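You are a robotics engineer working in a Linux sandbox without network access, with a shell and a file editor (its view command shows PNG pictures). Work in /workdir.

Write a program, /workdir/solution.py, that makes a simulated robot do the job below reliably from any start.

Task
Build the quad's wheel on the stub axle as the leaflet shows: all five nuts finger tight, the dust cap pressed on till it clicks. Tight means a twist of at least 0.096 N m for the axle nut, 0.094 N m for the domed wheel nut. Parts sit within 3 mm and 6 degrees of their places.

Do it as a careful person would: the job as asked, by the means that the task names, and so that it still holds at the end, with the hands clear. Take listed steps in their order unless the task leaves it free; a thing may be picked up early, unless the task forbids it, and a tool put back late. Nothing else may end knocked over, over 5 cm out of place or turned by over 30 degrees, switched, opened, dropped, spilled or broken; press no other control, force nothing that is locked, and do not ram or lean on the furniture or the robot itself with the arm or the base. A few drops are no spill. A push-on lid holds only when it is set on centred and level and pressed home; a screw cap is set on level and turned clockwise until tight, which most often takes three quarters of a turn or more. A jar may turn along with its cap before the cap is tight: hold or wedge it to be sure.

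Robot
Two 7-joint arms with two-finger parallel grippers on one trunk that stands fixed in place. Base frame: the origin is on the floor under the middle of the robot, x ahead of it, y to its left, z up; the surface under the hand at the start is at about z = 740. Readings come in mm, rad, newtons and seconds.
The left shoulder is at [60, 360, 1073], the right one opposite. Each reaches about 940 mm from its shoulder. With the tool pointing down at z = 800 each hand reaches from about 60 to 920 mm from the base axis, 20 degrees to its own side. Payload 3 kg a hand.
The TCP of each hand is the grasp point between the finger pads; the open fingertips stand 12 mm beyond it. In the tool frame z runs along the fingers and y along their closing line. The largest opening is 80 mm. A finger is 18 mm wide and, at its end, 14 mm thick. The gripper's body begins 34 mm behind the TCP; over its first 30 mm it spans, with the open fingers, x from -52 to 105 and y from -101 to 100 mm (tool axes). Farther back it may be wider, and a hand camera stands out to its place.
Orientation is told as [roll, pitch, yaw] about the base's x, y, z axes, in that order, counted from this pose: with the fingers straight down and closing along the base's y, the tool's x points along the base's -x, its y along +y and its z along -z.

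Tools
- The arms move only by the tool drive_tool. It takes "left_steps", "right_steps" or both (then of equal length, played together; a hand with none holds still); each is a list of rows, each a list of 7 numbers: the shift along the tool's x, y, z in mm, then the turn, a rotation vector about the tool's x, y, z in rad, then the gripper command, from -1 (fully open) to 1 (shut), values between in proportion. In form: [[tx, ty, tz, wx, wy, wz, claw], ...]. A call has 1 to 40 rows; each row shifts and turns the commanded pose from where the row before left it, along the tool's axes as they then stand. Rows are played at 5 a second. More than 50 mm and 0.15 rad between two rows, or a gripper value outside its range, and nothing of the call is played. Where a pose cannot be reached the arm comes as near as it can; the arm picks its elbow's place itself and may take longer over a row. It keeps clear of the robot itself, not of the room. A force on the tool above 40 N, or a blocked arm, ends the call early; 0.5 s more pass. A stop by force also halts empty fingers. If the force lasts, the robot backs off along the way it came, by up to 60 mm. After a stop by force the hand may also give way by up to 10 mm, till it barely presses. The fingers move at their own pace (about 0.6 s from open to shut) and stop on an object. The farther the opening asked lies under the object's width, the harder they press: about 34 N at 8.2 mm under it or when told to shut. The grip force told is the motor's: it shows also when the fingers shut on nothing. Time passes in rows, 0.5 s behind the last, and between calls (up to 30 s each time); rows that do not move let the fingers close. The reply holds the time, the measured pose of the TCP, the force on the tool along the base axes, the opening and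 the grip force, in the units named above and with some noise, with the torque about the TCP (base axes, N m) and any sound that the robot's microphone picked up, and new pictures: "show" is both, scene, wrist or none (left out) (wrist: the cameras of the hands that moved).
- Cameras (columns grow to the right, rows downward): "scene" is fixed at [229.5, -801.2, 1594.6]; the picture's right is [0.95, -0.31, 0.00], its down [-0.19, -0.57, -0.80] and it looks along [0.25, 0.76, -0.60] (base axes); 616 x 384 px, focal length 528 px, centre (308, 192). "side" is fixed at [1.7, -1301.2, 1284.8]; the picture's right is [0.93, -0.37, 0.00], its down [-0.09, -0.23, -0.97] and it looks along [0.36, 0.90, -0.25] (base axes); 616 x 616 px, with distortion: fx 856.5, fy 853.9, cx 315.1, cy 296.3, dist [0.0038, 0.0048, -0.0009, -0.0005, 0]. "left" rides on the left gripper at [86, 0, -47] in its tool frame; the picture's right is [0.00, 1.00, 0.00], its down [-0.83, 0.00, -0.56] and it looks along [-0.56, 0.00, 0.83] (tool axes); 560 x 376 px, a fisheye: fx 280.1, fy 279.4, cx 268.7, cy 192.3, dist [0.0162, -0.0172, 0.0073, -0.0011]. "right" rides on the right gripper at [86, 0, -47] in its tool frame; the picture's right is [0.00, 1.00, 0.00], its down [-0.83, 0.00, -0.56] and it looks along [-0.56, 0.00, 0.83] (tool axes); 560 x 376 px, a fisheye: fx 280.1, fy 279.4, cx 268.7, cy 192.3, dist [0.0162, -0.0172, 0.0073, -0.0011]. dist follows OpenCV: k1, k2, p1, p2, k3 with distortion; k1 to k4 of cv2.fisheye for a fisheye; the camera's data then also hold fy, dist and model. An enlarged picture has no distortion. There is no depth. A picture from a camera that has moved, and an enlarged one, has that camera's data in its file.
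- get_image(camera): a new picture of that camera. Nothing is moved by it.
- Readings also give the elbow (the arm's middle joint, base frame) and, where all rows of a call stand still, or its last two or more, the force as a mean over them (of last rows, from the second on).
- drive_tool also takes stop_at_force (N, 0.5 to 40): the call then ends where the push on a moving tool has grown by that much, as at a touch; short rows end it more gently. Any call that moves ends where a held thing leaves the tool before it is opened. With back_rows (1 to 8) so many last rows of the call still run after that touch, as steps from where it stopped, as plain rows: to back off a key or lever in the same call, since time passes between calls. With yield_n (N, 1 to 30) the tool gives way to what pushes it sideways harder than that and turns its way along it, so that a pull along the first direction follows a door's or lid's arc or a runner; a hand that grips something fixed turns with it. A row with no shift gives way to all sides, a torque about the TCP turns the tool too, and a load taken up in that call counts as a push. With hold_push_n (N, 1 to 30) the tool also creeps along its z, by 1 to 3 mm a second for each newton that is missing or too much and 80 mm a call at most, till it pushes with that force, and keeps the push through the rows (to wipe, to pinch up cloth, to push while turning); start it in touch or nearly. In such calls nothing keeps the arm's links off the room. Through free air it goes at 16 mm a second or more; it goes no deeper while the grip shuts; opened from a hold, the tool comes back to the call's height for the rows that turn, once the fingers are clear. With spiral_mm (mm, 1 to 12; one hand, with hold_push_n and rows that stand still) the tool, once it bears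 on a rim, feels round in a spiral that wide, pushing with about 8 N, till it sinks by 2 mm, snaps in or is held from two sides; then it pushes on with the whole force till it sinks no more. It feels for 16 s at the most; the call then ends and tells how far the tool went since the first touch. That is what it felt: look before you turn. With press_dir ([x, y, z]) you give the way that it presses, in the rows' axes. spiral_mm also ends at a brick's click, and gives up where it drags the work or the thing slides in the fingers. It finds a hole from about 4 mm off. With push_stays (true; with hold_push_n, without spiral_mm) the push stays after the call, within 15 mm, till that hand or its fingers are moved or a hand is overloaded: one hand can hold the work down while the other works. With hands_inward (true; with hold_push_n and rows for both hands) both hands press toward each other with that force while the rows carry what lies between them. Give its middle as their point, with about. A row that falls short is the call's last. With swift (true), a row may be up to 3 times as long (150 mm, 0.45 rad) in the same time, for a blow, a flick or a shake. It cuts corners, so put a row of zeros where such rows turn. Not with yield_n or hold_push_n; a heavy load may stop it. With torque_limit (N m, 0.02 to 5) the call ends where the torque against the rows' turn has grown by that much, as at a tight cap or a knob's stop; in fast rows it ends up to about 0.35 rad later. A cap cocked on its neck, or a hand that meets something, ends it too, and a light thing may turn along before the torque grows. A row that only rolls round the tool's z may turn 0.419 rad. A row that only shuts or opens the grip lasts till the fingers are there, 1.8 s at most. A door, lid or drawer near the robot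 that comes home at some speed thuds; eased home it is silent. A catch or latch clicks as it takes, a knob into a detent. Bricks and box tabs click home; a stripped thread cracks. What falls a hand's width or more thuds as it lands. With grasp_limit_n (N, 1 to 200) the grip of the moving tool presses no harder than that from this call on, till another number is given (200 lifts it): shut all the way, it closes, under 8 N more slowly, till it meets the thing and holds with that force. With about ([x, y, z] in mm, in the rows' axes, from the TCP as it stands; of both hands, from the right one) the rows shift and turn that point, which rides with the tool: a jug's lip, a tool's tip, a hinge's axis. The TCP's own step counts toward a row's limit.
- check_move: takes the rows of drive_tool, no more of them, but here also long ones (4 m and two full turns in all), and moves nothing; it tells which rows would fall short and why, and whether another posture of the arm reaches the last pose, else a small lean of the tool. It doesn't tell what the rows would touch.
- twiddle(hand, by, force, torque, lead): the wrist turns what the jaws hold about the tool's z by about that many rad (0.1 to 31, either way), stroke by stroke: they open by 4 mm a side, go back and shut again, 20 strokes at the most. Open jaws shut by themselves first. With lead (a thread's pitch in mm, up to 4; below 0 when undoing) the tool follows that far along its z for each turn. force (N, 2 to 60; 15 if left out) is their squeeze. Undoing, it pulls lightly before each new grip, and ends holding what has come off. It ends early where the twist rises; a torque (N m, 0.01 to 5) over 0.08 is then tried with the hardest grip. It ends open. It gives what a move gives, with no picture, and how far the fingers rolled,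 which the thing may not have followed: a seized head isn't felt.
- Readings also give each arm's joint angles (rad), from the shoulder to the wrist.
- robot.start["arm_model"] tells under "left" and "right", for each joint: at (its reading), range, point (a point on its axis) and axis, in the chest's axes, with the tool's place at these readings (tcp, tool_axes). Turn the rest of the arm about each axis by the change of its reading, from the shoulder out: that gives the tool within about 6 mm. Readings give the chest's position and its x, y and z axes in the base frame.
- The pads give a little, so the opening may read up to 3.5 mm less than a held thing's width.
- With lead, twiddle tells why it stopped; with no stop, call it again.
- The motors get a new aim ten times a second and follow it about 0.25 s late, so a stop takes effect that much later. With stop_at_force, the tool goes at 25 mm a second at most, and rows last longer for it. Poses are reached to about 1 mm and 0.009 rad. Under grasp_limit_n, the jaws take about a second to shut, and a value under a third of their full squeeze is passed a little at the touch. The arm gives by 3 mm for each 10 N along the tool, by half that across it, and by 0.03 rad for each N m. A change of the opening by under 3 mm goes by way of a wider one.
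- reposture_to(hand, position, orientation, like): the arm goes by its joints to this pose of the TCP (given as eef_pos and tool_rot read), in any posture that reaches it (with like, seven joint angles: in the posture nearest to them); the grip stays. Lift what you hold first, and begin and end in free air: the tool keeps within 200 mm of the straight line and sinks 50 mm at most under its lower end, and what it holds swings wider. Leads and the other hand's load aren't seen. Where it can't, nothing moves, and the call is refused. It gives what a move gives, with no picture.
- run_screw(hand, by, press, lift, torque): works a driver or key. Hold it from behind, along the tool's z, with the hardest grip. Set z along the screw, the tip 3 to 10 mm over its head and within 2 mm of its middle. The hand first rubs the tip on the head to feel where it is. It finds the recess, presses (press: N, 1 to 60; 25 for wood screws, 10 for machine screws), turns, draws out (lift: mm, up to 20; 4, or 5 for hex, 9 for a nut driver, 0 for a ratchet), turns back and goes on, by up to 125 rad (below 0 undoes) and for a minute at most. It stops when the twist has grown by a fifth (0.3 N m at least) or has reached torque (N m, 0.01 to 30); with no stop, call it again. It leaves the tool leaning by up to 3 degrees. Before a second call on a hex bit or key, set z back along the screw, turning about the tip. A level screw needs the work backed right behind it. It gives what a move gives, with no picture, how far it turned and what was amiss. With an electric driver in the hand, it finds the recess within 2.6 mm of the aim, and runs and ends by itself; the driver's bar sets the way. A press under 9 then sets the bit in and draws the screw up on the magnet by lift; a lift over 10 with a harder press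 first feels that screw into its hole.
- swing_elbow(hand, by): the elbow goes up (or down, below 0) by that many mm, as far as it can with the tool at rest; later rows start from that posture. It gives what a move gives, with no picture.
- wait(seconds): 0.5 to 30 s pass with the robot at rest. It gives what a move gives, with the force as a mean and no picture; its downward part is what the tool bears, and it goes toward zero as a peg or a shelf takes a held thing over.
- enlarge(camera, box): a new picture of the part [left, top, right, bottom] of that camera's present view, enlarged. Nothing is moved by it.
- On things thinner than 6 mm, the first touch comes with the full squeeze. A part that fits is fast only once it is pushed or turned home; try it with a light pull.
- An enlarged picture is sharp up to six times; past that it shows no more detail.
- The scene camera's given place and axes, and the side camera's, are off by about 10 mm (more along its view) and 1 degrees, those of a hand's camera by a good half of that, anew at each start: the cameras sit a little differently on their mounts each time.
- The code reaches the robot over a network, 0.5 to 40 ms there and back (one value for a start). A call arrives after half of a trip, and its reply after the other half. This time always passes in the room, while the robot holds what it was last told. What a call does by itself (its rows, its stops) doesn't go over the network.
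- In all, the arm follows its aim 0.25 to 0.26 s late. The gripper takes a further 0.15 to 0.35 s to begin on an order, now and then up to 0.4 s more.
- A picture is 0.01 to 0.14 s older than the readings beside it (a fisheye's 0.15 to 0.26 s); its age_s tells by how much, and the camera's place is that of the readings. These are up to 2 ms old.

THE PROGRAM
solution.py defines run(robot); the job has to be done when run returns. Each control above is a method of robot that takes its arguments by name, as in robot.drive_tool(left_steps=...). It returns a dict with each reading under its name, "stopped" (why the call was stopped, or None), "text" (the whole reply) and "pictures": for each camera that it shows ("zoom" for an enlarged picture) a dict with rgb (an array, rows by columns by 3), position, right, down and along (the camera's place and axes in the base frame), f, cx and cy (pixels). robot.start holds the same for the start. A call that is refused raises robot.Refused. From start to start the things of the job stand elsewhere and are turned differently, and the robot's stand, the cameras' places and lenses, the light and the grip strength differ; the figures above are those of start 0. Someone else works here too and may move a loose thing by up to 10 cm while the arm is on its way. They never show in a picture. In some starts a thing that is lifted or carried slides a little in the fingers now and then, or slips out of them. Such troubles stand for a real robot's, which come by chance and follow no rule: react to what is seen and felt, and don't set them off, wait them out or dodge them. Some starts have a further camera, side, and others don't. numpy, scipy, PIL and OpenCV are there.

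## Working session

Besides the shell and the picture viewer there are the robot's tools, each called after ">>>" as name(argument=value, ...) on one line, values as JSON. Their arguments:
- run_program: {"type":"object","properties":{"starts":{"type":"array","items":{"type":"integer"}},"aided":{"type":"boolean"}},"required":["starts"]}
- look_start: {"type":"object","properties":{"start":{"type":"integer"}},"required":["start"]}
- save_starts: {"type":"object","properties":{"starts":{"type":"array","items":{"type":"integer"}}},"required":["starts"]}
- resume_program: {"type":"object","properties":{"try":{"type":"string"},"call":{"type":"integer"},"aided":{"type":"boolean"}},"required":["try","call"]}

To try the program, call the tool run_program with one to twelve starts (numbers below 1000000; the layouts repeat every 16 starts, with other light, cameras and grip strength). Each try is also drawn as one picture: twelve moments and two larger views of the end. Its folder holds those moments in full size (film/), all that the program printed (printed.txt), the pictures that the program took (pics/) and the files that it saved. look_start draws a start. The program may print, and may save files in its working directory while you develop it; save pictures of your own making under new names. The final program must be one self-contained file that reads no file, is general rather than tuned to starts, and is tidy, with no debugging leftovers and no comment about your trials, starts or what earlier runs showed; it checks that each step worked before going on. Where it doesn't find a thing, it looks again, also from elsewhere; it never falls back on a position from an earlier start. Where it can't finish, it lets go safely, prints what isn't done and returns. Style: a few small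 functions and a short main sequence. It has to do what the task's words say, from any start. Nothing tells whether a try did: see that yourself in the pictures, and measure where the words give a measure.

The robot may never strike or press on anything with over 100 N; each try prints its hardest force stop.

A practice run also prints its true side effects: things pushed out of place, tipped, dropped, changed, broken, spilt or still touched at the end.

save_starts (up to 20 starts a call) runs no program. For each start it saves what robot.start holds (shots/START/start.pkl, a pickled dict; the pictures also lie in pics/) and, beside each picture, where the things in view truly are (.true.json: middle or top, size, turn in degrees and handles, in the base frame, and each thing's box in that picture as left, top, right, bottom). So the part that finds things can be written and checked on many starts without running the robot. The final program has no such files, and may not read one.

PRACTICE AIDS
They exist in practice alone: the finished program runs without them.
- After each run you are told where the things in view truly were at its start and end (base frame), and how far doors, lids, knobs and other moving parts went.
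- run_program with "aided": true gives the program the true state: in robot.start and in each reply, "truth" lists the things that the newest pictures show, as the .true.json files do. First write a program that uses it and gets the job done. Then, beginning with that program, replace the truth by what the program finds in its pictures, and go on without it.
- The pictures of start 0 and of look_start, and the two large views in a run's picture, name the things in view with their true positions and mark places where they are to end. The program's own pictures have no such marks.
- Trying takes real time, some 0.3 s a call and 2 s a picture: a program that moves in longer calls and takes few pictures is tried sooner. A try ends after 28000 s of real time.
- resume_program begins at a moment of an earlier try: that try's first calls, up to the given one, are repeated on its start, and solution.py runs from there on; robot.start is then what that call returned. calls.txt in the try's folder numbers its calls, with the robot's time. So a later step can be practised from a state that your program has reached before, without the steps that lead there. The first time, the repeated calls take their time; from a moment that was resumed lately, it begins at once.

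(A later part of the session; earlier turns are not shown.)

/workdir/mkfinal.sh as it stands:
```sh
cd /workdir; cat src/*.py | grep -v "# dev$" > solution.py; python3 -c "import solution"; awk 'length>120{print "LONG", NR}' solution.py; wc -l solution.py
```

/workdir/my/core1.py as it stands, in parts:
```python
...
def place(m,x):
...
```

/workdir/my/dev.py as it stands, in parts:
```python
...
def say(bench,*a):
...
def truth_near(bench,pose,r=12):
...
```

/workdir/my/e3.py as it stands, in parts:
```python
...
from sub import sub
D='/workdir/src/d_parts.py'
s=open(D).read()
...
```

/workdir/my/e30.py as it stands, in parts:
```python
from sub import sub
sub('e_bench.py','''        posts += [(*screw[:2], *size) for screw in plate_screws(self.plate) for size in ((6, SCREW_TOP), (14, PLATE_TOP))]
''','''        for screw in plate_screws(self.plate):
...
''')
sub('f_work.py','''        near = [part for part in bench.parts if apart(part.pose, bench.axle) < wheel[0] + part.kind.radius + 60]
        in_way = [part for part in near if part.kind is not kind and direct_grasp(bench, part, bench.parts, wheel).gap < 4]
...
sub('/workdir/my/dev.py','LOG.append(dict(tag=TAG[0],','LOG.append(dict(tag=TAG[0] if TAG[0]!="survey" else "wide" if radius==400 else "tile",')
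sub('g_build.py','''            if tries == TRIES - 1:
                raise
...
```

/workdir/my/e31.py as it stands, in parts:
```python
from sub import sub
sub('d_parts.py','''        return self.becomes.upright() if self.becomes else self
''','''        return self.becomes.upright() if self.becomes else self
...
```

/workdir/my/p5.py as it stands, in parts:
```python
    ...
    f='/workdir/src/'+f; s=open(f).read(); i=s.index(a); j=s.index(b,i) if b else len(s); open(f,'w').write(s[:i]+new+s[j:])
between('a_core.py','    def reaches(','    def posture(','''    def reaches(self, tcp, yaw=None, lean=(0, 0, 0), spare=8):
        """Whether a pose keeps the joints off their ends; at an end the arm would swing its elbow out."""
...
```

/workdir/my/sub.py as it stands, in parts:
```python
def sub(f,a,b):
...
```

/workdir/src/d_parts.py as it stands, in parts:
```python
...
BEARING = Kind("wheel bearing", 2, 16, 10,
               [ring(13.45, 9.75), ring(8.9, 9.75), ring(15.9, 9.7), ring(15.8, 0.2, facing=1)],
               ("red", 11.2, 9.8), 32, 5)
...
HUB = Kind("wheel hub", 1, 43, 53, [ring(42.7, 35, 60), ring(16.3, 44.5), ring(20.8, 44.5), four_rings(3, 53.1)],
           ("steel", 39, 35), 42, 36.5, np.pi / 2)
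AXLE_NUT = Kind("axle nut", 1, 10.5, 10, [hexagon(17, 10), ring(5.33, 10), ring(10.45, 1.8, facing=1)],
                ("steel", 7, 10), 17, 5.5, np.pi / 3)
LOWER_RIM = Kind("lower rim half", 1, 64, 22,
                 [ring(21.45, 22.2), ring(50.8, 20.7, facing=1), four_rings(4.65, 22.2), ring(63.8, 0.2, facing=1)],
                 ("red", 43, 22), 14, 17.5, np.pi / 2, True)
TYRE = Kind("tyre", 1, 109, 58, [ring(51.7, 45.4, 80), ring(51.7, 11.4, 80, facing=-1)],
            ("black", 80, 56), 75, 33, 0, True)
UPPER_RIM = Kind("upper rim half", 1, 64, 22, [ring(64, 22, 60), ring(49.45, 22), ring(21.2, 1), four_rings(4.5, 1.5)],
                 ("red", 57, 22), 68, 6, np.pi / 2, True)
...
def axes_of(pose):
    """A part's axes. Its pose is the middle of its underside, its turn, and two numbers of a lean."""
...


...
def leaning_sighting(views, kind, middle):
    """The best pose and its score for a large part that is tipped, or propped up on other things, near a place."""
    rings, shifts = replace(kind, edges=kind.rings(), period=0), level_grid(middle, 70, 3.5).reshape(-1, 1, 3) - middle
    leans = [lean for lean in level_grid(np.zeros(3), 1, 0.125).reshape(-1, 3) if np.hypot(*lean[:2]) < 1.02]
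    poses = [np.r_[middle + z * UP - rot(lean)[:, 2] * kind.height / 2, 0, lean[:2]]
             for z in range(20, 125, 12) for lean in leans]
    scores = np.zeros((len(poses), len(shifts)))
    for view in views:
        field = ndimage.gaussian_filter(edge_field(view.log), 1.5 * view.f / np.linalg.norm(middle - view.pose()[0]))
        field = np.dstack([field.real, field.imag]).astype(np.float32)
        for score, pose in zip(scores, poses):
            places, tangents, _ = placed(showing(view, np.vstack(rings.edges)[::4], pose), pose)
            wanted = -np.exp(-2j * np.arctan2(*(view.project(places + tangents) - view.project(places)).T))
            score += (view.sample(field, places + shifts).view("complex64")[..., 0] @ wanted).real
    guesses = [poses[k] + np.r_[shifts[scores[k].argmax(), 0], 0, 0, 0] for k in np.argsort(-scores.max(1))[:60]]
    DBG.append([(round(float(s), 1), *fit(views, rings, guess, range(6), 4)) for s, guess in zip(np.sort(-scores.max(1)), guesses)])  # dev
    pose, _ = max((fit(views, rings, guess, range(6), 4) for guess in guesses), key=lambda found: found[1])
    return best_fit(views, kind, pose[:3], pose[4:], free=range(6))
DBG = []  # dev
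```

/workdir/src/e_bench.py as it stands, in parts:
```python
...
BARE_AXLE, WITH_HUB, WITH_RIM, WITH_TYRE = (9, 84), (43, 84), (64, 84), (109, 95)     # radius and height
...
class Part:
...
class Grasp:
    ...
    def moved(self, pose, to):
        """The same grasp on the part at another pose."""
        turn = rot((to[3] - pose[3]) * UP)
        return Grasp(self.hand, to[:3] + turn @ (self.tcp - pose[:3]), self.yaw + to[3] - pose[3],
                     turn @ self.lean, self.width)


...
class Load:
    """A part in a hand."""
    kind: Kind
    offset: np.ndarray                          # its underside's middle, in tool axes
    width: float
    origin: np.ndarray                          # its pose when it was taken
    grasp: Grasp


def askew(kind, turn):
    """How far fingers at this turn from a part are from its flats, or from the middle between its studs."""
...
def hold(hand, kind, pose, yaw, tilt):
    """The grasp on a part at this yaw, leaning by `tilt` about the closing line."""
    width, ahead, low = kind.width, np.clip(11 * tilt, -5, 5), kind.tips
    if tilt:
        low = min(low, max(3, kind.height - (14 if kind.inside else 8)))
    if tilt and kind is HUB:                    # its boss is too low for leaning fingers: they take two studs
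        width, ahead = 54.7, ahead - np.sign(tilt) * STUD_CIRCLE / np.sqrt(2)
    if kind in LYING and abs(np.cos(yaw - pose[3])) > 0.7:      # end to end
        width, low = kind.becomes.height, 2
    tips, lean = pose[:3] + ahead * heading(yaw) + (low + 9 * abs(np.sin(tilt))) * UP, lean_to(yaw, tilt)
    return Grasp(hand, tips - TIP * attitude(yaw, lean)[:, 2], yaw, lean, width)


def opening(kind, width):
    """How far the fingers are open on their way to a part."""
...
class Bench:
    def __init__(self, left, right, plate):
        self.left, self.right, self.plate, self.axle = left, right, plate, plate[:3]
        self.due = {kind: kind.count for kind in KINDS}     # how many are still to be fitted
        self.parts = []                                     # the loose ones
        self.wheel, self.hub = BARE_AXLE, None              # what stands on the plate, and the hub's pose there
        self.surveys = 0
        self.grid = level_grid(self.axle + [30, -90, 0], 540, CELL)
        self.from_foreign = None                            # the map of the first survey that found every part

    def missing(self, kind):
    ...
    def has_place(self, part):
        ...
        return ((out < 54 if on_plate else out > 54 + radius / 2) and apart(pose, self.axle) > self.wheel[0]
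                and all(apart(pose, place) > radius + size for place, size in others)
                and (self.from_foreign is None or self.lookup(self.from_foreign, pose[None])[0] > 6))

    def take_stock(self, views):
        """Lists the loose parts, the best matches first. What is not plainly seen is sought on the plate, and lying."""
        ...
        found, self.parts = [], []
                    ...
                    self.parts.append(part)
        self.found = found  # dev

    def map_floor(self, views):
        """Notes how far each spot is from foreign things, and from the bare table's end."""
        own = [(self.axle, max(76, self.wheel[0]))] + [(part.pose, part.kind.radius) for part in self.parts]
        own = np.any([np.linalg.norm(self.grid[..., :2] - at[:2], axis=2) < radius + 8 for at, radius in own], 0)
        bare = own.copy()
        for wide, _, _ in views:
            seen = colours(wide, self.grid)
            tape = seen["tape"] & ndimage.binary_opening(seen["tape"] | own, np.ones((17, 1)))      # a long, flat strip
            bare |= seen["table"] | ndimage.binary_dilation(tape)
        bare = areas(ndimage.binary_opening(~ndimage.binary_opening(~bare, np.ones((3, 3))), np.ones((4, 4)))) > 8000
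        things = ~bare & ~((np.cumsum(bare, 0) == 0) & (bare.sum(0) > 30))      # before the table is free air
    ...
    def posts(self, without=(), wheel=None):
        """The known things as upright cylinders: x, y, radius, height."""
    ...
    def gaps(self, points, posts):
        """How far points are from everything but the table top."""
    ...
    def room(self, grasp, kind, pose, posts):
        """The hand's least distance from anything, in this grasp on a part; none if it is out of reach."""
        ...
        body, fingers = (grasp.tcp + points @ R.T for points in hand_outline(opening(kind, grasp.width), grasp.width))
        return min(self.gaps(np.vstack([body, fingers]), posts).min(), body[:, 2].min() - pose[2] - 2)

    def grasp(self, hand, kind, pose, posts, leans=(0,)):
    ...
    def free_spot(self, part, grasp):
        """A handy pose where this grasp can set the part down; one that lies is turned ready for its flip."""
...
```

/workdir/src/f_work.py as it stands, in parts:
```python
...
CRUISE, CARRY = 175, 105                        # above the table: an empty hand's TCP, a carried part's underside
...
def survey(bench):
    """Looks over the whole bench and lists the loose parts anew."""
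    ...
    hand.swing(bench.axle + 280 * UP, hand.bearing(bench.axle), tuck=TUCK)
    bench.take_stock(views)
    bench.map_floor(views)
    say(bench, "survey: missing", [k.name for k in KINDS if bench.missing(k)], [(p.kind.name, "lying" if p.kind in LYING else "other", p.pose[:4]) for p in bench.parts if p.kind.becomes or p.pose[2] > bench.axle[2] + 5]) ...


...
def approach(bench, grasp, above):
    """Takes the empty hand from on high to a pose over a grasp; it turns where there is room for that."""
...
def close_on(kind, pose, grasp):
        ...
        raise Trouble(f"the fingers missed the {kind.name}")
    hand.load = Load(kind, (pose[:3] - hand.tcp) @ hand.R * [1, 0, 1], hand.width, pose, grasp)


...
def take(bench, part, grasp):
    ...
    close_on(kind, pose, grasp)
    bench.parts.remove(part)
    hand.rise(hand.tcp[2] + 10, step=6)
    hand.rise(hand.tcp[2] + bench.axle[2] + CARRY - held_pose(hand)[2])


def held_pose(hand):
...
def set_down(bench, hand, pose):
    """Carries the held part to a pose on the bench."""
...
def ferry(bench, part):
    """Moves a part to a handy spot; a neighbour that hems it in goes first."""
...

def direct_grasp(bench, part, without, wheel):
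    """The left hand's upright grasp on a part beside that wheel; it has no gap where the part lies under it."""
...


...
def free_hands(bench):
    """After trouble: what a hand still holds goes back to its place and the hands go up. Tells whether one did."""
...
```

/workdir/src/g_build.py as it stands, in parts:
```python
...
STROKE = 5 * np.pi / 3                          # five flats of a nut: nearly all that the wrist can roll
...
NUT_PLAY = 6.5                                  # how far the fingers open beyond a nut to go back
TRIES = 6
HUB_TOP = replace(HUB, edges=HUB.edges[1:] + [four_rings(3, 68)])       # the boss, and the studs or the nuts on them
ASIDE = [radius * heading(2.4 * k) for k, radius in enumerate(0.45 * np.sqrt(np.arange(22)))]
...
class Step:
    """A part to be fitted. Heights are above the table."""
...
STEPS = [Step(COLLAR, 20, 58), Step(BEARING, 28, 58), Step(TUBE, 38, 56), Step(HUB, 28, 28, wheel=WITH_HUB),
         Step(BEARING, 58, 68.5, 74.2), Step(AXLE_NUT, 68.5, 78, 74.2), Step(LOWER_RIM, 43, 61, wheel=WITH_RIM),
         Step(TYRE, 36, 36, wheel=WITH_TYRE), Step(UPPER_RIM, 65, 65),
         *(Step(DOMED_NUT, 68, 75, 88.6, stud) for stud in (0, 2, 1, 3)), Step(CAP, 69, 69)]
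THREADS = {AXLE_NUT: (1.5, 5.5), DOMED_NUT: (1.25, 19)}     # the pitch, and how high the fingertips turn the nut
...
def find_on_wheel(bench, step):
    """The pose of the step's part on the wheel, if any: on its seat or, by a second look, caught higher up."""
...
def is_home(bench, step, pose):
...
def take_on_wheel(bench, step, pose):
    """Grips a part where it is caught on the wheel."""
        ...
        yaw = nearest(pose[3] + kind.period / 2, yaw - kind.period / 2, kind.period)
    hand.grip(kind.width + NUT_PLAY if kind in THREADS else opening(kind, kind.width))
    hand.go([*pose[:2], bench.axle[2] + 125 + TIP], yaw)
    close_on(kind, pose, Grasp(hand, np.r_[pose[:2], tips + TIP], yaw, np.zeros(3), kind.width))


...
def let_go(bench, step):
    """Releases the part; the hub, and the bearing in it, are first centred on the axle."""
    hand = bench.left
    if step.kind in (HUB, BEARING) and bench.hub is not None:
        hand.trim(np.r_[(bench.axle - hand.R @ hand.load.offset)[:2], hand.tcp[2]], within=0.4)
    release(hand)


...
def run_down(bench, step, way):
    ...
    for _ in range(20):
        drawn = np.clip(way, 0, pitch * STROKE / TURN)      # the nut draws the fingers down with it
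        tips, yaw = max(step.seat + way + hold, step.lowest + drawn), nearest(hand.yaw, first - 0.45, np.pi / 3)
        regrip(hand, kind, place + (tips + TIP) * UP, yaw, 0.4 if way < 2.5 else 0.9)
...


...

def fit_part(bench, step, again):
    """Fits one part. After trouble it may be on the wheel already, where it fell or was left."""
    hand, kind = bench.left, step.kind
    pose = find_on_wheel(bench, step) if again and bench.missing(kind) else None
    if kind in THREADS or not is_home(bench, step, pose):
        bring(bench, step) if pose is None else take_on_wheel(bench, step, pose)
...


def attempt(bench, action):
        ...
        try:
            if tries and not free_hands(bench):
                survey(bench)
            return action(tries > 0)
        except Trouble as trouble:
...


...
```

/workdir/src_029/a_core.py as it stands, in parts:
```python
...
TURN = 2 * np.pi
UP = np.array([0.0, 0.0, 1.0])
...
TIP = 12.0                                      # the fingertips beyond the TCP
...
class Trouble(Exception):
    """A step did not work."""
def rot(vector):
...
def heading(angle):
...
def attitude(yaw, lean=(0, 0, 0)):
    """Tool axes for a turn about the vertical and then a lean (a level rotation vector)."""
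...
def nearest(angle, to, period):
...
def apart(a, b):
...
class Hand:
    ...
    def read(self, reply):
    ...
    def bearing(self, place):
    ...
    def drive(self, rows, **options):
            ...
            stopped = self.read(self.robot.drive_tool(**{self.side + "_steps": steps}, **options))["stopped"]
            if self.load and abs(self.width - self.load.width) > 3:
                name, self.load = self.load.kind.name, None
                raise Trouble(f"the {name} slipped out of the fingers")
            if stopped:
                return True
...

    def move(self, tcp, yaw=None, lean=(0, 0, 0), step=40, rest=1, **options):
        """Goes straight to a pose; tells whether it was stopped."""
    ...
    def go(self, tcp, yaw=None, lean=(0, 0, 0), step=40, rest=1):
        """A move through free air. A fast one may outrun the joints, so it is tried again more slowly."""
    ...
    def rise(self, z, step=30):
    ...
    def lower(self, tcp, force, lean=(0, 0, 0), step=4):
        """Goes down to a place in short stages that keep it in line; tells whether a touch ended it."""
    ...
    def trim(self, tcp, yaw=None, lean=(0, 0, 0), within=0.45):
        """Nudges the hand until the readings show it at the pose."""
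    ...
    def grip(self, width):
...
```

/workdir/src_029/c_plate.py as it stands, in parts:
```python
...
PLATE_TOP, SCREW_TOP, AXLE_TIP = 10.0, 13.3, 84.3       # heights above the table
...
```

```bash
cd /workdir; cat > my/e32.py <<'EOF'
from sub import sub
s=open('/workdir/src/d_parts.py').read()
s='\n'.join(l for l in s.split('\n') if not l.startswith('    DBG.append([(round')); open('/workdir/src/d_parts.py','w').write(s)
sub('d_parts.py','np.argsort(-scores.max(1))[:60]','np.argsort(-scores.max(1))[:40]')
sub('a_core.py','''            if self.load and abs(self.width - self.load.width) > 3:
                name, self.load = self.load.kind.name, None
                raise Trouble(f"the {name} slipped out of the fingers")
''','''            if self.load:
                self.load.place = self.tcp
                if abs(self.width - self.load.width) > 3:
                    name, self.load = self.load.kind.name, None
                    raise Trouble(f"the {name} slipped out of the fingers")
''')
sub('e_bench.py','''        turn = rot((to[3] - pose[3]) * UP)
        return Grasp(self.hand, to[:3] + turn @ (self.tcp - pose[:3]), self.yaw + to[3] - pose[3],
                     turn @ self.lean, self.width)
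''','''        tcp, turn = to[:3] + axes_of(to) @ axes_of(pose).T @ (self.tcp - pose[:3]), to[3] - pose[3]
        lean = rot(turn * UP) @ (self.lean - [*pose[4:], 0]) + [*to[4:], 0]
        return Grasp(self.hand, tcp, self.yaw + turn, lean, self.width)
''')
sub('e_bench.py','''    grasp: Grasp

''','''    grasp: Grasp
    place: np.ndarray                           # where the hand had it last

''')
sub('e_bench.py','''    return Grasp(hand, tips - TIP * attitude(yaw, lean)[:, 2], yaw, lean, width)

''','''    return Grasp(hand, tips - TIP * attitude(yaw, lean)[:, 2], yaw, lean, width).moved(np.r_[pose[:4], 0, 0], pose)

''')
sub('e_bench.py','''        self.parts = []                                     # the loose ones
''','''        self.parts, self.loads = [], {}                     # the loose ones, and the last load of each kind
''')
sub('e_bench.py','''and all(apart(pose, place) > radius + size for place, size in others)''','''and all(apart(pose, place) > max(radius, size) + min(radius, size, 21) for place, size in others)''')
sub('e_bench.py','''        self.found = found  # dev
''','''        self.found = found  # dev

    def seek_leaning(self, views):
        """A large part that is still missing may be tipped, or propped up, where a hand had it last."""
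        for kind, load in self.loads.items():
            if kind.radius > 40 and self.missing(kind):
                near = [wide for wide, _, _ in sorted(views, key=lambda view: apart(view[2], load.place))[:2]]
                pose, share = leaning_sighting(near, kind, np.r_[load.place[:2], self.axle[2]])
                say(self, "leaning", kind.name, load.place, pose, round(share, 2), truth_near(self, pose, 40))  # dev
                if share > 0.6 and (apart(pose, self.axle) > 4 or np.hypot(*pose[4:]) > 0.1):
                    self.parts.append(Part(kind, pose))
''')
sub('e_bench.py','''        return min(self.gaps(np.vstack([body, fingers]), posts).min(), body[:, 2].min() - pose[2] - 2)
''','''        exposed = body if kind.inside else np.vstack([body, fingers])
        return min(self.gaps(exposed, posts).min(), body[:, 2].min() - self.axle[2] - 2)
''')
sub('f_work.py','''    bench.take_stock(views)
''','''    bench.take_stock(views)
    bench.seek_leaning(views)
''')
sub('f_work.py','hand.width, pose, grasp)','hand.width, pose, grasp, hand.tcp)')
sub('f_work.py','''    bench.parts.remove(part)
    hand.rise(hand.tcp[2] + 10, step=6)
    hand.rise(hand.tcp[2] + bench.axle[2] + CARRY - held_pose(hand)[2])
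''','''    bench.parts.remove(part)
    bench.loads[kind] = hand.load
    hand.rise(hand.tcp[2] + 10, step=6)
    hand.rise(hand.tcp[2] + bench.axle[2] + CARRY - held_pose(hand)[2] + kind.radius * np.hypot(*pose[4:]))
''')
sub('f_work.py','''def direct_grasp(''','''def push_upright(bench, part):
    """Strokes the raised edge of the tipped hub backward, so that it falls onto its foot."""
    axis = axes_of(part.pose)[:, 2]
    way, over = np.arctan2(axis[1], axis[0]), part.pose[:3] + 35 * axis + (24 + TIP) * UP
    for hand in (bench.left, bench.right):
        yaw = nearest(way, hand.bearing(over), np.pi)
        start, end = (Grasp(hand, over + ahead * heading(way), yaw, np.zeros(3), 0) for ahead in (25, -50))
        if min(bench.room(grasp, HUB, part.pose, bench.posts([part])) for grasp in (start, end)) > 0:
            hand.grip(0)
            approach(bench, start, 40)
            if not hand.lower(start.tcp, 6):
                hand.move(end.tcp, step=3, stop_at_force=12)
            return
    raise Trouble("no hand can get at the tipped hub")


def tidy_up(bench):
    """Surveys the bench, and lays flat the large parts that have fallen askew."""
    for _ in range(4):
        survey(bench)
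        part = max(bench.parts, key=lambda part: np.hypot(*part.pose[4:]), default=None)
        if part is None or not part.pose[4:].any():
            return
        if part.kind is HUB and np.hypot(*part.pose[4:]) > 0.6:
            push_upright(bench, part)
        else:
            ferry(bench, part)
    raise Trouble(f"the {part.kind.name} could not be laid flat")


def direct_grasp(''')
sub('g_build.py','''            if tries and not free_hands(bench):
                survey(bench)
''','''            if tries and not free_hands(bench):
                tidy_up(bench)
''')
sub('g_build.py','''Step(AXLE_NUT, 68.5, 78, 74.2), Step(LOWER_RIM, 43, 61, wheel=WITH_RIM),
         Step(TYRE, 36, 36, wheel=WITH_TYRE), Step(UPPER_RIM, 65, 65),
''','''Step(AXLE_NUT, 68.5, 78, 74.2),
         Step(LOWER_RIM, 43, 61, 78.7, wheel=WITH_RIM), Step(TYRE, 36, 36, wheel=WITH_TYRE), Step(UPPER_RIM, 65, 65),
''')
sub('g_build.py','''    hand.grip(kind.width + NUT_PLAY if kind in THREADS else opening(kind, kind.width))
    hand.go([*pose[:2], bench.axle[2] + 125 + TIP], yaw)
''','''    hand.grip(kind.width + NUT_PLAY if kind in THREADS else max(ASTRIDE, opening(kind, kind.width)))
    hand.go([*pose[:2], bench.axle[2] + 125 + TIP], yaw)
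    hand.trim(np.r_[pose[:2], max(pose[2] + kind.height, bench.axle[2] + AXLE_TIP) + 3 + TIP], yaw)
''')
sub('g_build.py','''TRIES = 6
''','''ASTRIDE = 13                                    # an opening that passes both the axle and the lower rim half's bore
TRIES = 8
''')
sub('g_build.py','''    """Releases the part; the hub, and the bearing in it, are first centred on the axle."""
    hand = bench.left
    if step.kind in (HUB, BEARING) and bench.hub is not None:
        hand.trim(np.r_[(bench.axle - hand.R @ hand.load.offset)[:2], hand.tcp[2]], within=0.4)
''','''    """Releases the part. The hub and its bearing are first centred on the axle, the lower rim half on the hub."""
    hand, middle = bench.left, bench.hub if step.kind is LOWER_RIM else bench.axle
    if step.kind in (HUB, BEARING, LOWER_RIM) and bench.hub is not None:
        hand.trim(np.r_[middle[:2] - (hand.R @ hand.load.offset)[:2], hand.tcp[2]], within=0.4)
''')
sub('g_build.py','''def fit_part(bench, step, again):
    """Fits one part. After trouble it may be on the wheel already, where it fell or was left."""
    hand, kind = bench.left, step.kind
    pose = find_on_wheel(bench, step) if again and bench.missing(kind) else None
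''','''def left_on_wheel(bench, step):
    """The pose of the step's part if trouble has left it on the wheel. A rim half that hides the studs comes off."""
    pose = find_on_wheel(bench, step)
    if pose is None or not bench.missing(step.kind):
        return None
    if step.kind in (LOWER_RIM, UPPER_RIM) and not is_home(bench, step, pose):
        take_on_wheel(bench, step, pose)
        set_down(bench, bench.left, bench.free_spot(Part(step.kind, pose), bench.left.load.grasp))
        return left_on_wheel(bench, step)
    return pose


def fit_part(bench, step, again):
    """Fits one part, and checks that it is home."""
    hand, kind = bench.left, step.kind
    pose = left_on_wheel(bench, step) if again else None
''')
sub('g_build.py','''        drawn = np.clip(way, 0, pitch * STROKE / TURN)      # the nut draws the fingers down with it
''','''        drawn = 0 if stopped else np.clip(way, 0, pitch * STROKE / TURN)        # the nut draws the fingers down
''')
EOF
cd my; python3 e32.py; cd ..; sh mkfinal.sh; grep -n "^ *[0-9]" runs/030_start55/calls.txt | awk '$0 ~ /34[5-9]\.|35[0-3]\./' | head; head -5 runs/030_start55/calls.txt; grep -n " 71[5-9]\.[0-9]\| 72[0-2]\.[0-9]" runs/030_start59/calls.txt | cut -c1-120
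```

```text
1417 solution.py
239:239 345.3 s drive_tool
240:240 346.2 s drive_tool
241:241 347.6 s drive_tool
242:242 349.9 s drive_tool
243:243 350.8 s drive_tool
244:244 352.5 s drive_tool
1 2.5 s reposture_to
2 4.6 s reposture_to
3 5.5 s drive_tool
4 5.5 s enlarge
5 8.3 s reposture_to
499:499 716.2 s drive_tool
500:500 717.5 s drive_tool
501:501 718.6 s drive_tool
502:502 720.1 s drive_tool
503:503 720.1 s enlarge
504:504 721.9 s drive_tool
505:505 721.9 s enlarge
```

```bash
cd /workdir; ls; ls src my; wc -l src/*; cat mk.sh mkfinal.sh
```

```text
mk.sh
mkfinal.sh
my
pics
runs
shots
solution.py
src
src_022
src_025
src_026
src_028
src_029
start0
my:
a1.py
a2.py
a3.py
a4.py
a5.py
a6.py
a7.py
a8.py
b1.py
b2.py
b3.py
cache
cal0.py
cal1.py
cal2.py
cal3.pkl
cal3.py
cal4.py
cal5.py
cal_full.npy
cal_s0.npy
cc.py
cl.py
core1.py
dev.py
e1.py
e2.py
e3.py
e30.py
e31.py
e32.py
el.py
elb.py
err.py
geo.py
geo2.py
geo3.py
gs.py
h1.py
h2.py
h3.py
iz.py
iz2.py
lay.py
ld.py
lib0.py
lying.pkl
m1.png
m2.png
mont.py
nt.sh
o.png
o2.png
o4.png
ov.py
p1.py
p2.py
p3.py
p4.py
p5.py
pl.py
pl2.py
pl2.txt
pl_a.txt
pl_b.txt
pr.py
q1.py
q2.py
q3.py
r1.py
r2.py
r2a.txt
r2b.txt
rs.py
show1.py
st.py
st1.txt
st2.txt
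steps1.py
sub.py
sv1.py
sv2.py
sv3.py
sv4.py
t1.py
t10.py
t11.py
t12.py
t13.py
t14.py
t15.py
t2.py
t3.py
t4.py
t5.py
t6.py
t7.py
t8.py
t9.py
vis0.py

src:
a_core.py
c_plate.py
d_parts.py
e_bench.py
f_work.py
g_build.py
  241 src/a_core.py
  118 src/c_plate.py
  277 src/d_parts.py
  266 src/e_bench.py
  248 src/f_work.py
  298 src/g_build.py
 1448 total
cd /workdir; cat src/*.py my/dev.py $1 > solution.py; python3 -m pyflakes solution.py 2>/dev/null; python3 -c "import solution"
cd /workdir; cat src/*.py | grep -v "# dev$" > solution.py; python3 -c "import solution"; awk 'length>120{print "LONG", NR}' solution.py; wc -l solution.py
```

```bash
cd /workdir; cat src/a_core.py src/c_plate.py
```

```text
"""Builds the quad's wheel on its stub axle, guided by the wrist cameras and the force readings.

Lengths are in mm, angles in rad, forces in N. Places are in the base frame.
"""
from contextlib import suppress
from dataclasses import dataclass, replace
from functools import lru_cache

import cv2
import numpy as np
from scipy import ndimage, signal
from scipy.optimize import least_squares
from scipy.spatial.transform import Rotation

TURN = 2 * np.pi
UP = np.array([0.0, 0.0, 1.0])
DOWN = np.diag([-1.0, 1.0, -1.0])               # tool axes with the fingers straight down
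UPPER_ARM, FOREARM = 326.6, 392.8
TIP = 12.0                                      # the fingertips beyond the TCP
LENS = np.array([86.0, 0.0, -47.0])             # the wrist camera's place, in tool axes
LENS_AXES = np.array([[0, 1, 0], [-0.8265, 0, -0.5629], [-0.5629, 0, 0.8265]]).T
LENS_PITCH = 0.598                              # the angle between its view and the fingers


class Trouble(Exception):
    """A step did not work."""


def rot(vector):
    return cv2.Rodrigues(np.array(vector, float))[0]


def heading(angle):
    return np.array([np.cos(angle), np.sin(angle), 0.0])


def attitude(yaw, lean=(0, 0, 0)):
    """Tool axes for a turn about the vertical and then a lean (a level rotation vector)."""
    return rot(lean) @ rot(yaw * UP) @ DOWN


def lean_to(direction, angle):
    """The lean that swings the fingertips by `angle` toward the compass `direction`."""
    return angle * np.cross(heading(direction), UP)


def nearest(angle, to, period):
    return to + (angle - to + period / 2) % period - period / 2


def apart(a, b):
    return float(np.hypot(a[0] - b[0], a[1] - b[1]))


# ---------------------------------------------------------------- pictures and hands

class View:
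    """An enlarged wrist picture with the pose it was taken from."""

    def __init__(self, picture, hand):
        self.rgb, self.f = picture["rgb"], picture["f"]
        self.centre = np.array([picture["cx"], picture["cy"]])
        axes = np.array([picture["right"], picture["down"], picture["along"]]).T
        self.R = Rotation.from_matrix(axes @ LENS_AXES.T).as_matrix()
        self.tcp, self.width, self.error = hand.tcp, hand.width, hand.error
        self.table_shade, self.axle = hand.table_shade, None    # the axle is noted where it can hide a part
        self.soft = cv2.GaussianBlur(self.rgb.astype(np.float32), (0, 0), 1.0)
        self.log = cv2.GaussianBlur(np.log(self.rgb.astype(np.float32) + 25), (0, 0), 0.8)

    def pose(self):
        """The lens's place and axes, corrected by the calibrated mounting error."""
        R = rot([*self.error[6:] / 1000, 0]) @ self.R
        return self.tcp + R @ (LENS + self.error[:3]), R @ LENS_AXES @ rot(self.error[3:6] / 1000)

    def project(self, points):
        place, axes = self.pose()
        seen = (points - place) @ axes
        return self.centre + self.f * seen[..., :2] / np.maximum(seen[..., 2:], 1e-3)

    def holds(self, points):
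        return (abs(self.project(points) - np.array(self.rgb.shape[1::-1]) / 2) < len(self.rgb) / 2 - 3).all(-1)

    def sample(self, image, points, outside=0):
        """The values of `image` at a two-dimensional array of points in the room."""
        pixel = np.clip(self.project(points), -9, 9999).astype(np.float32)
        return cv2.remap(image, pixel[..., 0], pixel[..., 1], cv2.INTER_LINEAR, borderValue=[outside] * 4)


class Hand:
    def __init__(self, robot, side):
        self.robot, self.side, self.sign = robot, side, 1 if side == "left" else -1
        self.shoulder = np.add(robot.start["chest position"], robot.start["arm_model"][side]["point"][0])
        self.error = np.zeros(8)                # camera shift and turn, tilt of the pose readings
        self.table_shade = None                 # the table's colour in this hand's camera
        self.home = np.array([360.0, 420.0, 1090.0] if side == "left" else [330.0, -400.0, 1090.0])
        self.claw, self.load, self.heard = -1.0, None, ""
        self.read(robot.start)

    def read(self, reply):
        self.tcp = np.array(reply[self.side + "_eef_pos"], float)
        self.R = Rotation.from_euler("xyz", reply[self.side + "_tool_rot"]).as_matrix() @ DOWN
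        self.force = np.array(reply[self.side + "_ft_force"])
        self.twist = reply[self.side + "_wrist_torque"][2]      # what resists a clockwise turn, in N m
        self.width, self.joints = reply[self.side + "_width"], np.array(reply[self.side + "_joint angles"])
        self.heard += str(reply.get("heard", ""))
        swing = np.cross(-UP, self.R[:, 2])
        self.lean = swing / np.sinc(np.arccos(min(1.0, -self.R[2, 2])) / np.pi)
        level = rot(-self.lean) @ self.R @ DOWN
        wrist = self.bearing(self.tcp) + self.sign * self.joints[6]
        self.yaw = nearest(np.arctan2(level[1, 0], level[0, 0]), wrist, TURN)
        return reply

    def bearing(self, place):
        return np.arctan2(place[1] - self.shoulder[1], place[0] - self.shoulder[0])

    def flip_way(self, place):
        """The direction in which the fingers can lean far over at a place: outward if it is far off, else inward."""
        return self.bearing(place) + np.pi * (apart(place, self.shoulder) < 680)

    def wrist(self, tcp, lean):
        """The wrist joint's place from the shoulder."""
        along = attitude(0, lean)[:, 2]
        flange = tcp - 207 * along - self.shoulder
        inward = (flange[:2] @ along[:2]) * along - flange * [1, 1, 0]
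        return flange + 88 * inward / np.linalg.norm(inward)

    def reaches(self, tcp, yaw=None, lean=(0, 0, 0), spare=8):
        """Whether a pose keeps the joints off their ends; at an end the arm would swing its elbow out."""
        if not 250 < np.linalg.norm(self.wrist(tcp, lean)) < UPPER_ARM + FOREARM - spare:
            return False
        *_, pitch, roll = self.posture(tcp, self.bearing(tcp) if yaw is None else yaw, lean, 0)
        return pitch > -0.38 and -3.4 < roll < 1.8

    def posture(self, tcp, yaw, lean, tuck):
        """Joint angles for a pose, with the elbow upright or tucked in by `tuck`."""
        wrist, bearing = self.wrist(tcp, lean), self.bearing(tcp)
        bend = np.arccos(min(1, (wrist @ wrist - UPPER_ARM ** 2 - FOREARM ** 2) / (2 * UPPER_ARM * FOREARM)))
        upper = np.arctan2(wrist @ heading(bearing), wrist[2]) - np.angle(UPPER_ARM + FOREARM * np.exp(1j * bend))
        last = np.pi - np.dot(lean, lean_to(bearing, 1)) - upper - bend - 0.212
        upright = [-self.sign * bearing, upper - 0.255, 0, bend + 0.467, 0, last, self.sign * (yaw - bearing)]
        return upright + tuck * np.array([1, 0, -1, 0, 0.7, 0, -0.5])

    def drive(self, rows, **options):
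        """Plays the rows; tells whether they were stopped."""
        for first in range(0, len(rows), 40):
            steps = [[*map(float, row), self.claw] for row in rows[first:first + 40]]
            stopped = self.read(self.robot.drive_tool(**{self.side + "_steps": steps}, **options))["stopped"]
            if self.load:
                self.load.place = self.tcp
                if abs(self.width - self.load.width) > 3:
                    name, self.load = self.load.kind.name, None
                    raise Trouble(f"the {name} slipped out of the fingers")
            if stopped:
                return True
        return False

    def move(self, tcp, yaw=None, lean=(0, 0, 0), step=40, rest=1, **options):
        """Goes straight to a pose; tells whether it was stopped."""
        start = np.r_[self.tcp, self.yaw, self.lean]
        way = np.r_[tcp, self.yaw if yaw is None else yaw, lean] - start
        count = int(max(np.linalg.norm(way[:3]) / step, (abs(way[3]) + np.linalg.norm(way[4:])) / 0.14)) + 1
        rows, R = [], self.R
        for done in range(1, count + 1):
            pose = start + way * done / count
            after = attitude(pose[3], pose[4:])
            rows.append([*R.T @ way[:3] / count, *Rotation.from_matrix(R.T @ after).as_rotvec()])
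            R = after
        return self.drive(rows + [[0] * 6] * rest, **options)

    def go(self, tcp, yaw=None, lean=(0, 0, 0), step=40, rest=1):
        """A move through free air. A fast one may outrun the joints, so it is tried again more slowly."""
        for pace in (step, step / 3):
            if not self.move(tcp, yaw, lean, pace, rest):
                return
            if np.linalg.norm(self.force) > 15:
                break
        raise Trouble(f"the {self.side} arm was stopped on its way")

    def rise(self, z, step=30):
        if z > self.tcp[2] + 2:
            self.go([*self.tcp[:2], z], lean=self.lean, step=step, rest=0)

    def lower(self, tcp, force, lean=(0, 0, 0), step=4):
        """Goes down to a place in short stages that keep it in line; tells whether a touch ended it."""
        yaw = self.yaw
        return any(self.move([*(self.tcp[:2] + tcp[:2]) / 2, z], yaw, lean, step, rest=0, stop_at_force=force)
                   for z in np.arange(tcp[2], self.tcp[2] - 1, 14)[::-1])

    def roll(self, yaw, **options):
        """Rolls the upright hand quickly to a yaw; tells whether it was stopped."""
        count = int(abs(self.yaw - yaw) / 0.41) + 1
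        return self.drive([[0, 0, 0, 0, 0, (self.yaw - yaw) / count]] * count, **options)

    def trim(self, tcp, yaw=None, lean=(0, 0, 0), within=0.45):
        """Nudges the hand until the readings show it at the pose."""
        yaw = self.yaw if yaw is None else yaw
        for _ in range(8):
            miss = tcp - self.tcp
            if max(np.hypot(*miss[:2]), abs(miss[2])) < within and abs(yaw - self.yaw) < 0.012:
                break
            self.move(self.tcp + 0.65 * miss, yaw, lean)

    def grip(self, width):
        self.claw, self.load = float(np.clip(1 - width / 40, -1, 1)), None
        self.drive([[0] * 6] * 2)

    def swing(self, tcp, yaw, lean=(0, 0, 0), tuck=0.0):
        """Moves the empty hand on high by its joints, which keeps the elbow from straying toward the wall."""
        angles = Rotation.from_matrix(attitude(yaw, lean) @ DOWN).as_euler("xyz")
        try:
            reply = self.robot.reposture_to(hand=self.side, position=tcp.tolist(), orientation=angles.tolist(),
                                            like=self.posture(tcp, yaw, lean, tuck).tolist())
        except self.robot.Refused as refusal:
            NOTES.append(f"REFUSED {refusal} {tcp} {yaw} {lean}")  # dev
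            return self.go(tcp, yaw, lean, step=25)
        if self.read(reply)["stopped"]:
            raise Trouble(f"the {self.side} arm was stopped on its way")

    def look(self, place, radius):
        """An enlarged picture of the surroundings of a place."""
        seen = ((place - self.tcp) @ self.R - LENS - self.error[:3]) @ LENS_AXES
        off = np.hypot(seen[0], seen[1])
        middle = (269, 192) + 280 * np.arctan2(off, seen[2]) * seen[:2] / max(off, 1e-6)
        half = int(np.clip(280 * np.arctan2(radius, np.linalg.norm(seen)), 45, 188))
        left, top = np.clip(middle - half, 0, (560 - 2 * half, 376 - 2 * half)).astype(int).tolist()
        reply = self.robot.enlarge(camera=self.side, box=[left, top, left + 2 * half, top + 2 * half])
        return View(reply["pictures"]["zoom"], self)

    def camera_pose(self, place, distance, turn, tilt):
        """The pose that looks at a place, turned from the arm's bearing and leaning outward by `tilt`."""
        yaw, lean = self.bearing(place) + self.sign * turn, lean_to(self.bearing(place), tilt)
        return place - attitude(yaw, lean) @ (LENS + distance * LENS_AXES[:, 2]), yaw, lean

    def point_camera(self, place, distance, turn=0.0, tilt=0.0):
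        """Goes to that pose if it is in reach; tells whether it is."""
        pose = self.camera_pose(place, distance, turn, tilt)
        if self.reaches(*pose, spare=15):
            self.swing(*pose)
            self.drive([[0] * 6] * 2)
        return self.reaches(*pose, spare=15)


# ---------------------------------------------------------------- the axle's plate, and calibration on it

TABLE = 740.0                                   # the table's height, roughly
PLATE_TOP, SCREW_TOP, AXLE_TIP = 10.0, 13.3, 84.3       # heights above the table
CALIBRATION_POSES = [                           # distance, turn from the arm's bearing, lean outward
    (220, 1.4, 0.3), (230, 0.7, -0.45), (400, 0.5, 0.2), (215, 0, 0), (380, 0, 0.25), (400, -0.5, 0.2),
    (230, -1.5, -0.3), (300, -2.2, 0.2), (220, -3.1, 0.5)]


def level_grid(middle, half, step):
    """Points of a level square round `middle`; rows run along x."""
    offsets = np.arange(-half, half + step / 2, step)
    x, y = np.meshgrid(offsets, offsets, indexing="ij")
    return middle + np.stack([x, y, 0 * x], -1)


def find_plate(hand, table):
    """Roughly where the blue square plate is: x, y, the table's height and its turn."""
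    for x, y in ((620, 250), (520, 100), (720, 100), (520, 350)):
        middle = np.array([x, y, table + 12.0])
        hand.point_camera(middle, 340, 0, -0.4)
        grid = level_grid(middle, 300, 2)
        view = hand.look(middle, 400)
        red, green, blue = np.moveaxis(view.sample(view.log, grid), -1, 0)
        mask = ndimage.binary_opening((blue > green + 0.08) & (blue > red + 0.15), iterations=2)
        blobs, count = ndimage.label(ndimage.binary_fill_holes(mask))
        for blob in range(1, count + 1):
            centre, sides, turn = cv2.minAreaRect(grid[blobs == blob][:, :2].astype(np.float32))
            if 98 < min(sides) and max(sides) < 124 and 4 * np.sum(blobs == blob) > 0.6 * np.prod(sides):
                return np.array([*centre, table, np.radians(turn)])
    raise Trouble("the axle's plate was not found")


def plate_screws(plate):
    corners = [heading(plate[3] + np.pi / 4 + k * np.pi / 2) for k in range(4)]
    return plate[:3] + SCREW_TOP * UP + 44 * np.sqrt(2) * np.array(corners)


def screw_pixel(view, screw, turn, search):
    """Where the picture shows the cross of a screw head near `screw`, and how well it matches."""
    step = 0.2
    along, across, _ = np.moveaxis(abs(level_grid(np.zeros(3), 3, step) @ rot(turn * UP)), -1, 0)
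    slots = (np.minimum(along, across) < 0.5) & (np.maximum(along, across) < 2.6)
    cross = cv2.GaussianBlur(1 - slots.astype(np.float32), (0, 0), 1.2)
    patch = view.sample(view.rgb, level_grid(screw, search + 3, step)).astype(np.float32).sum(2)
    match = cv2.matchTemplate(patch, cross, cv2.TM_CCOEFF_NORMED)
    i, j = np.add(np.unravel_index(match[1:-1, 1:-1].argmax(), match[1:-1, 1:-1].shape), 1)
    peak = np.array([i + summit(*match[i - 1:i + 2, j]), j + summit(*match[i, j - 1:j + 2])])
    return view.project(screw + [*(peak * step - search), 0]), match[i, j]


def summit(before, top, after):
    """The offset of a parabola's peak from the middle one of three samples."""
    return np.clip(0.5 * (before - after) / (before - 2 * top + after - 1e-9), -1, 1)


def table_shade(views):
    pixels = np.log(np.vstack([view.soft[::8, ::8].reshape(-1, 3) for view in views]) + 5)
    return np.median(pixels[2 * pixels[:, 1] > pixels[:, 0] + pixels[:, 2] + 0.2], 0)


def look_at_plate(hand, plate):
    """Pictures of the plate from many sides."""
    middle = plate[:3] + 30 * UP
    views = [hand.look(middle, 95) for pose in CALIBRATION_POSES if hand.point_camera(middle, *pose)]
    hand.table_shade = table_shade(views)
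    return views


def calibrate(hand, views, plate, free=()):
    """Fits the camera's mounting error and the plate's `free` numbers to its screws; returns the plate's place."""
    start, free = np.r_[hand.error, plate], [*range(8), *(8 + i for i in free)]
    spread, fitted = np.array([6, 6, 6, 9, 9, 9, 2, 2, 10, 10, 10, 0.1])[free], start.copy()

    def misses(change):
        fitted[free] = start[free] + change * spread
        screws = plate_screws(fitted[8:])
        for view in views:
            view.error = fitted[:8]
        return np.concatenate([view.project(screws[k]) - pixel for view, k, pixel in seen] + [0.4 * change])

    change, seen = np.zeros(len(free)), []
    for search in (20, 8, 3):
        found = [(view, k, *screw_pixel(view, screw, fitted[11], search))
                 for view in views for k, screw in enumerate(plate_screws(fitted[8:]))]
        seen = [(view, k, pixel) for view, k, pixel, match in found if match > 0.55]
        change = least_squares(misses, change, loss="cauchy", f_scale=search / 4).x
    close = np.sum(abs(misses(change)[:-len(free)]) < 1.5) / 2
    NOTES.append(f"CAL {hand.side} {fitted} {len(views)} {len(seen)} {close} {misses(change)[:-12].std():.2f}")  # dev
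    if close < 7:
        raise Trouble(f"the {hand.side} camera could not be calibrated")
    hand.error = fitted[:8]
    return fitted[8:]


def feel_table(hand, plate):
    """The table's height, from a touch on the axle's tip."""
    tip = plate[:3] + (AXLE_TIP + TIP) * UP
    hand.grip(0)
    hand.swing(tip + 70 * UP, hand.bearing(tip))
    hand.go(tip + 7 * UP, step=20)
    if not hand.lower(tip - 7 * UP, 3, step=0.7):
        raise Trouble("the axle was not felt where it was seen")
    height = hand.tcp[2] - TIP - AXLE_TIP
    NOTES.append(f"TOUCH {height:.2f} {hand.force}")  # dev
    hand.rise(tip[2] + 80)
    return height


def locate_plate(hand):
    """The plate's place and turn; the hand's camera is calibrated on the way."""
    plate = find_plate(hand, TABLE)
    views = look_at_plate(hand, plate)
    plate = calibrate(hand, views, plate, free=(0, 1, 2, 3))
    plate[2] = feel_table(hand, plate)
    return calibrate(hand, views, plate, free=(0, 1, 3))
```

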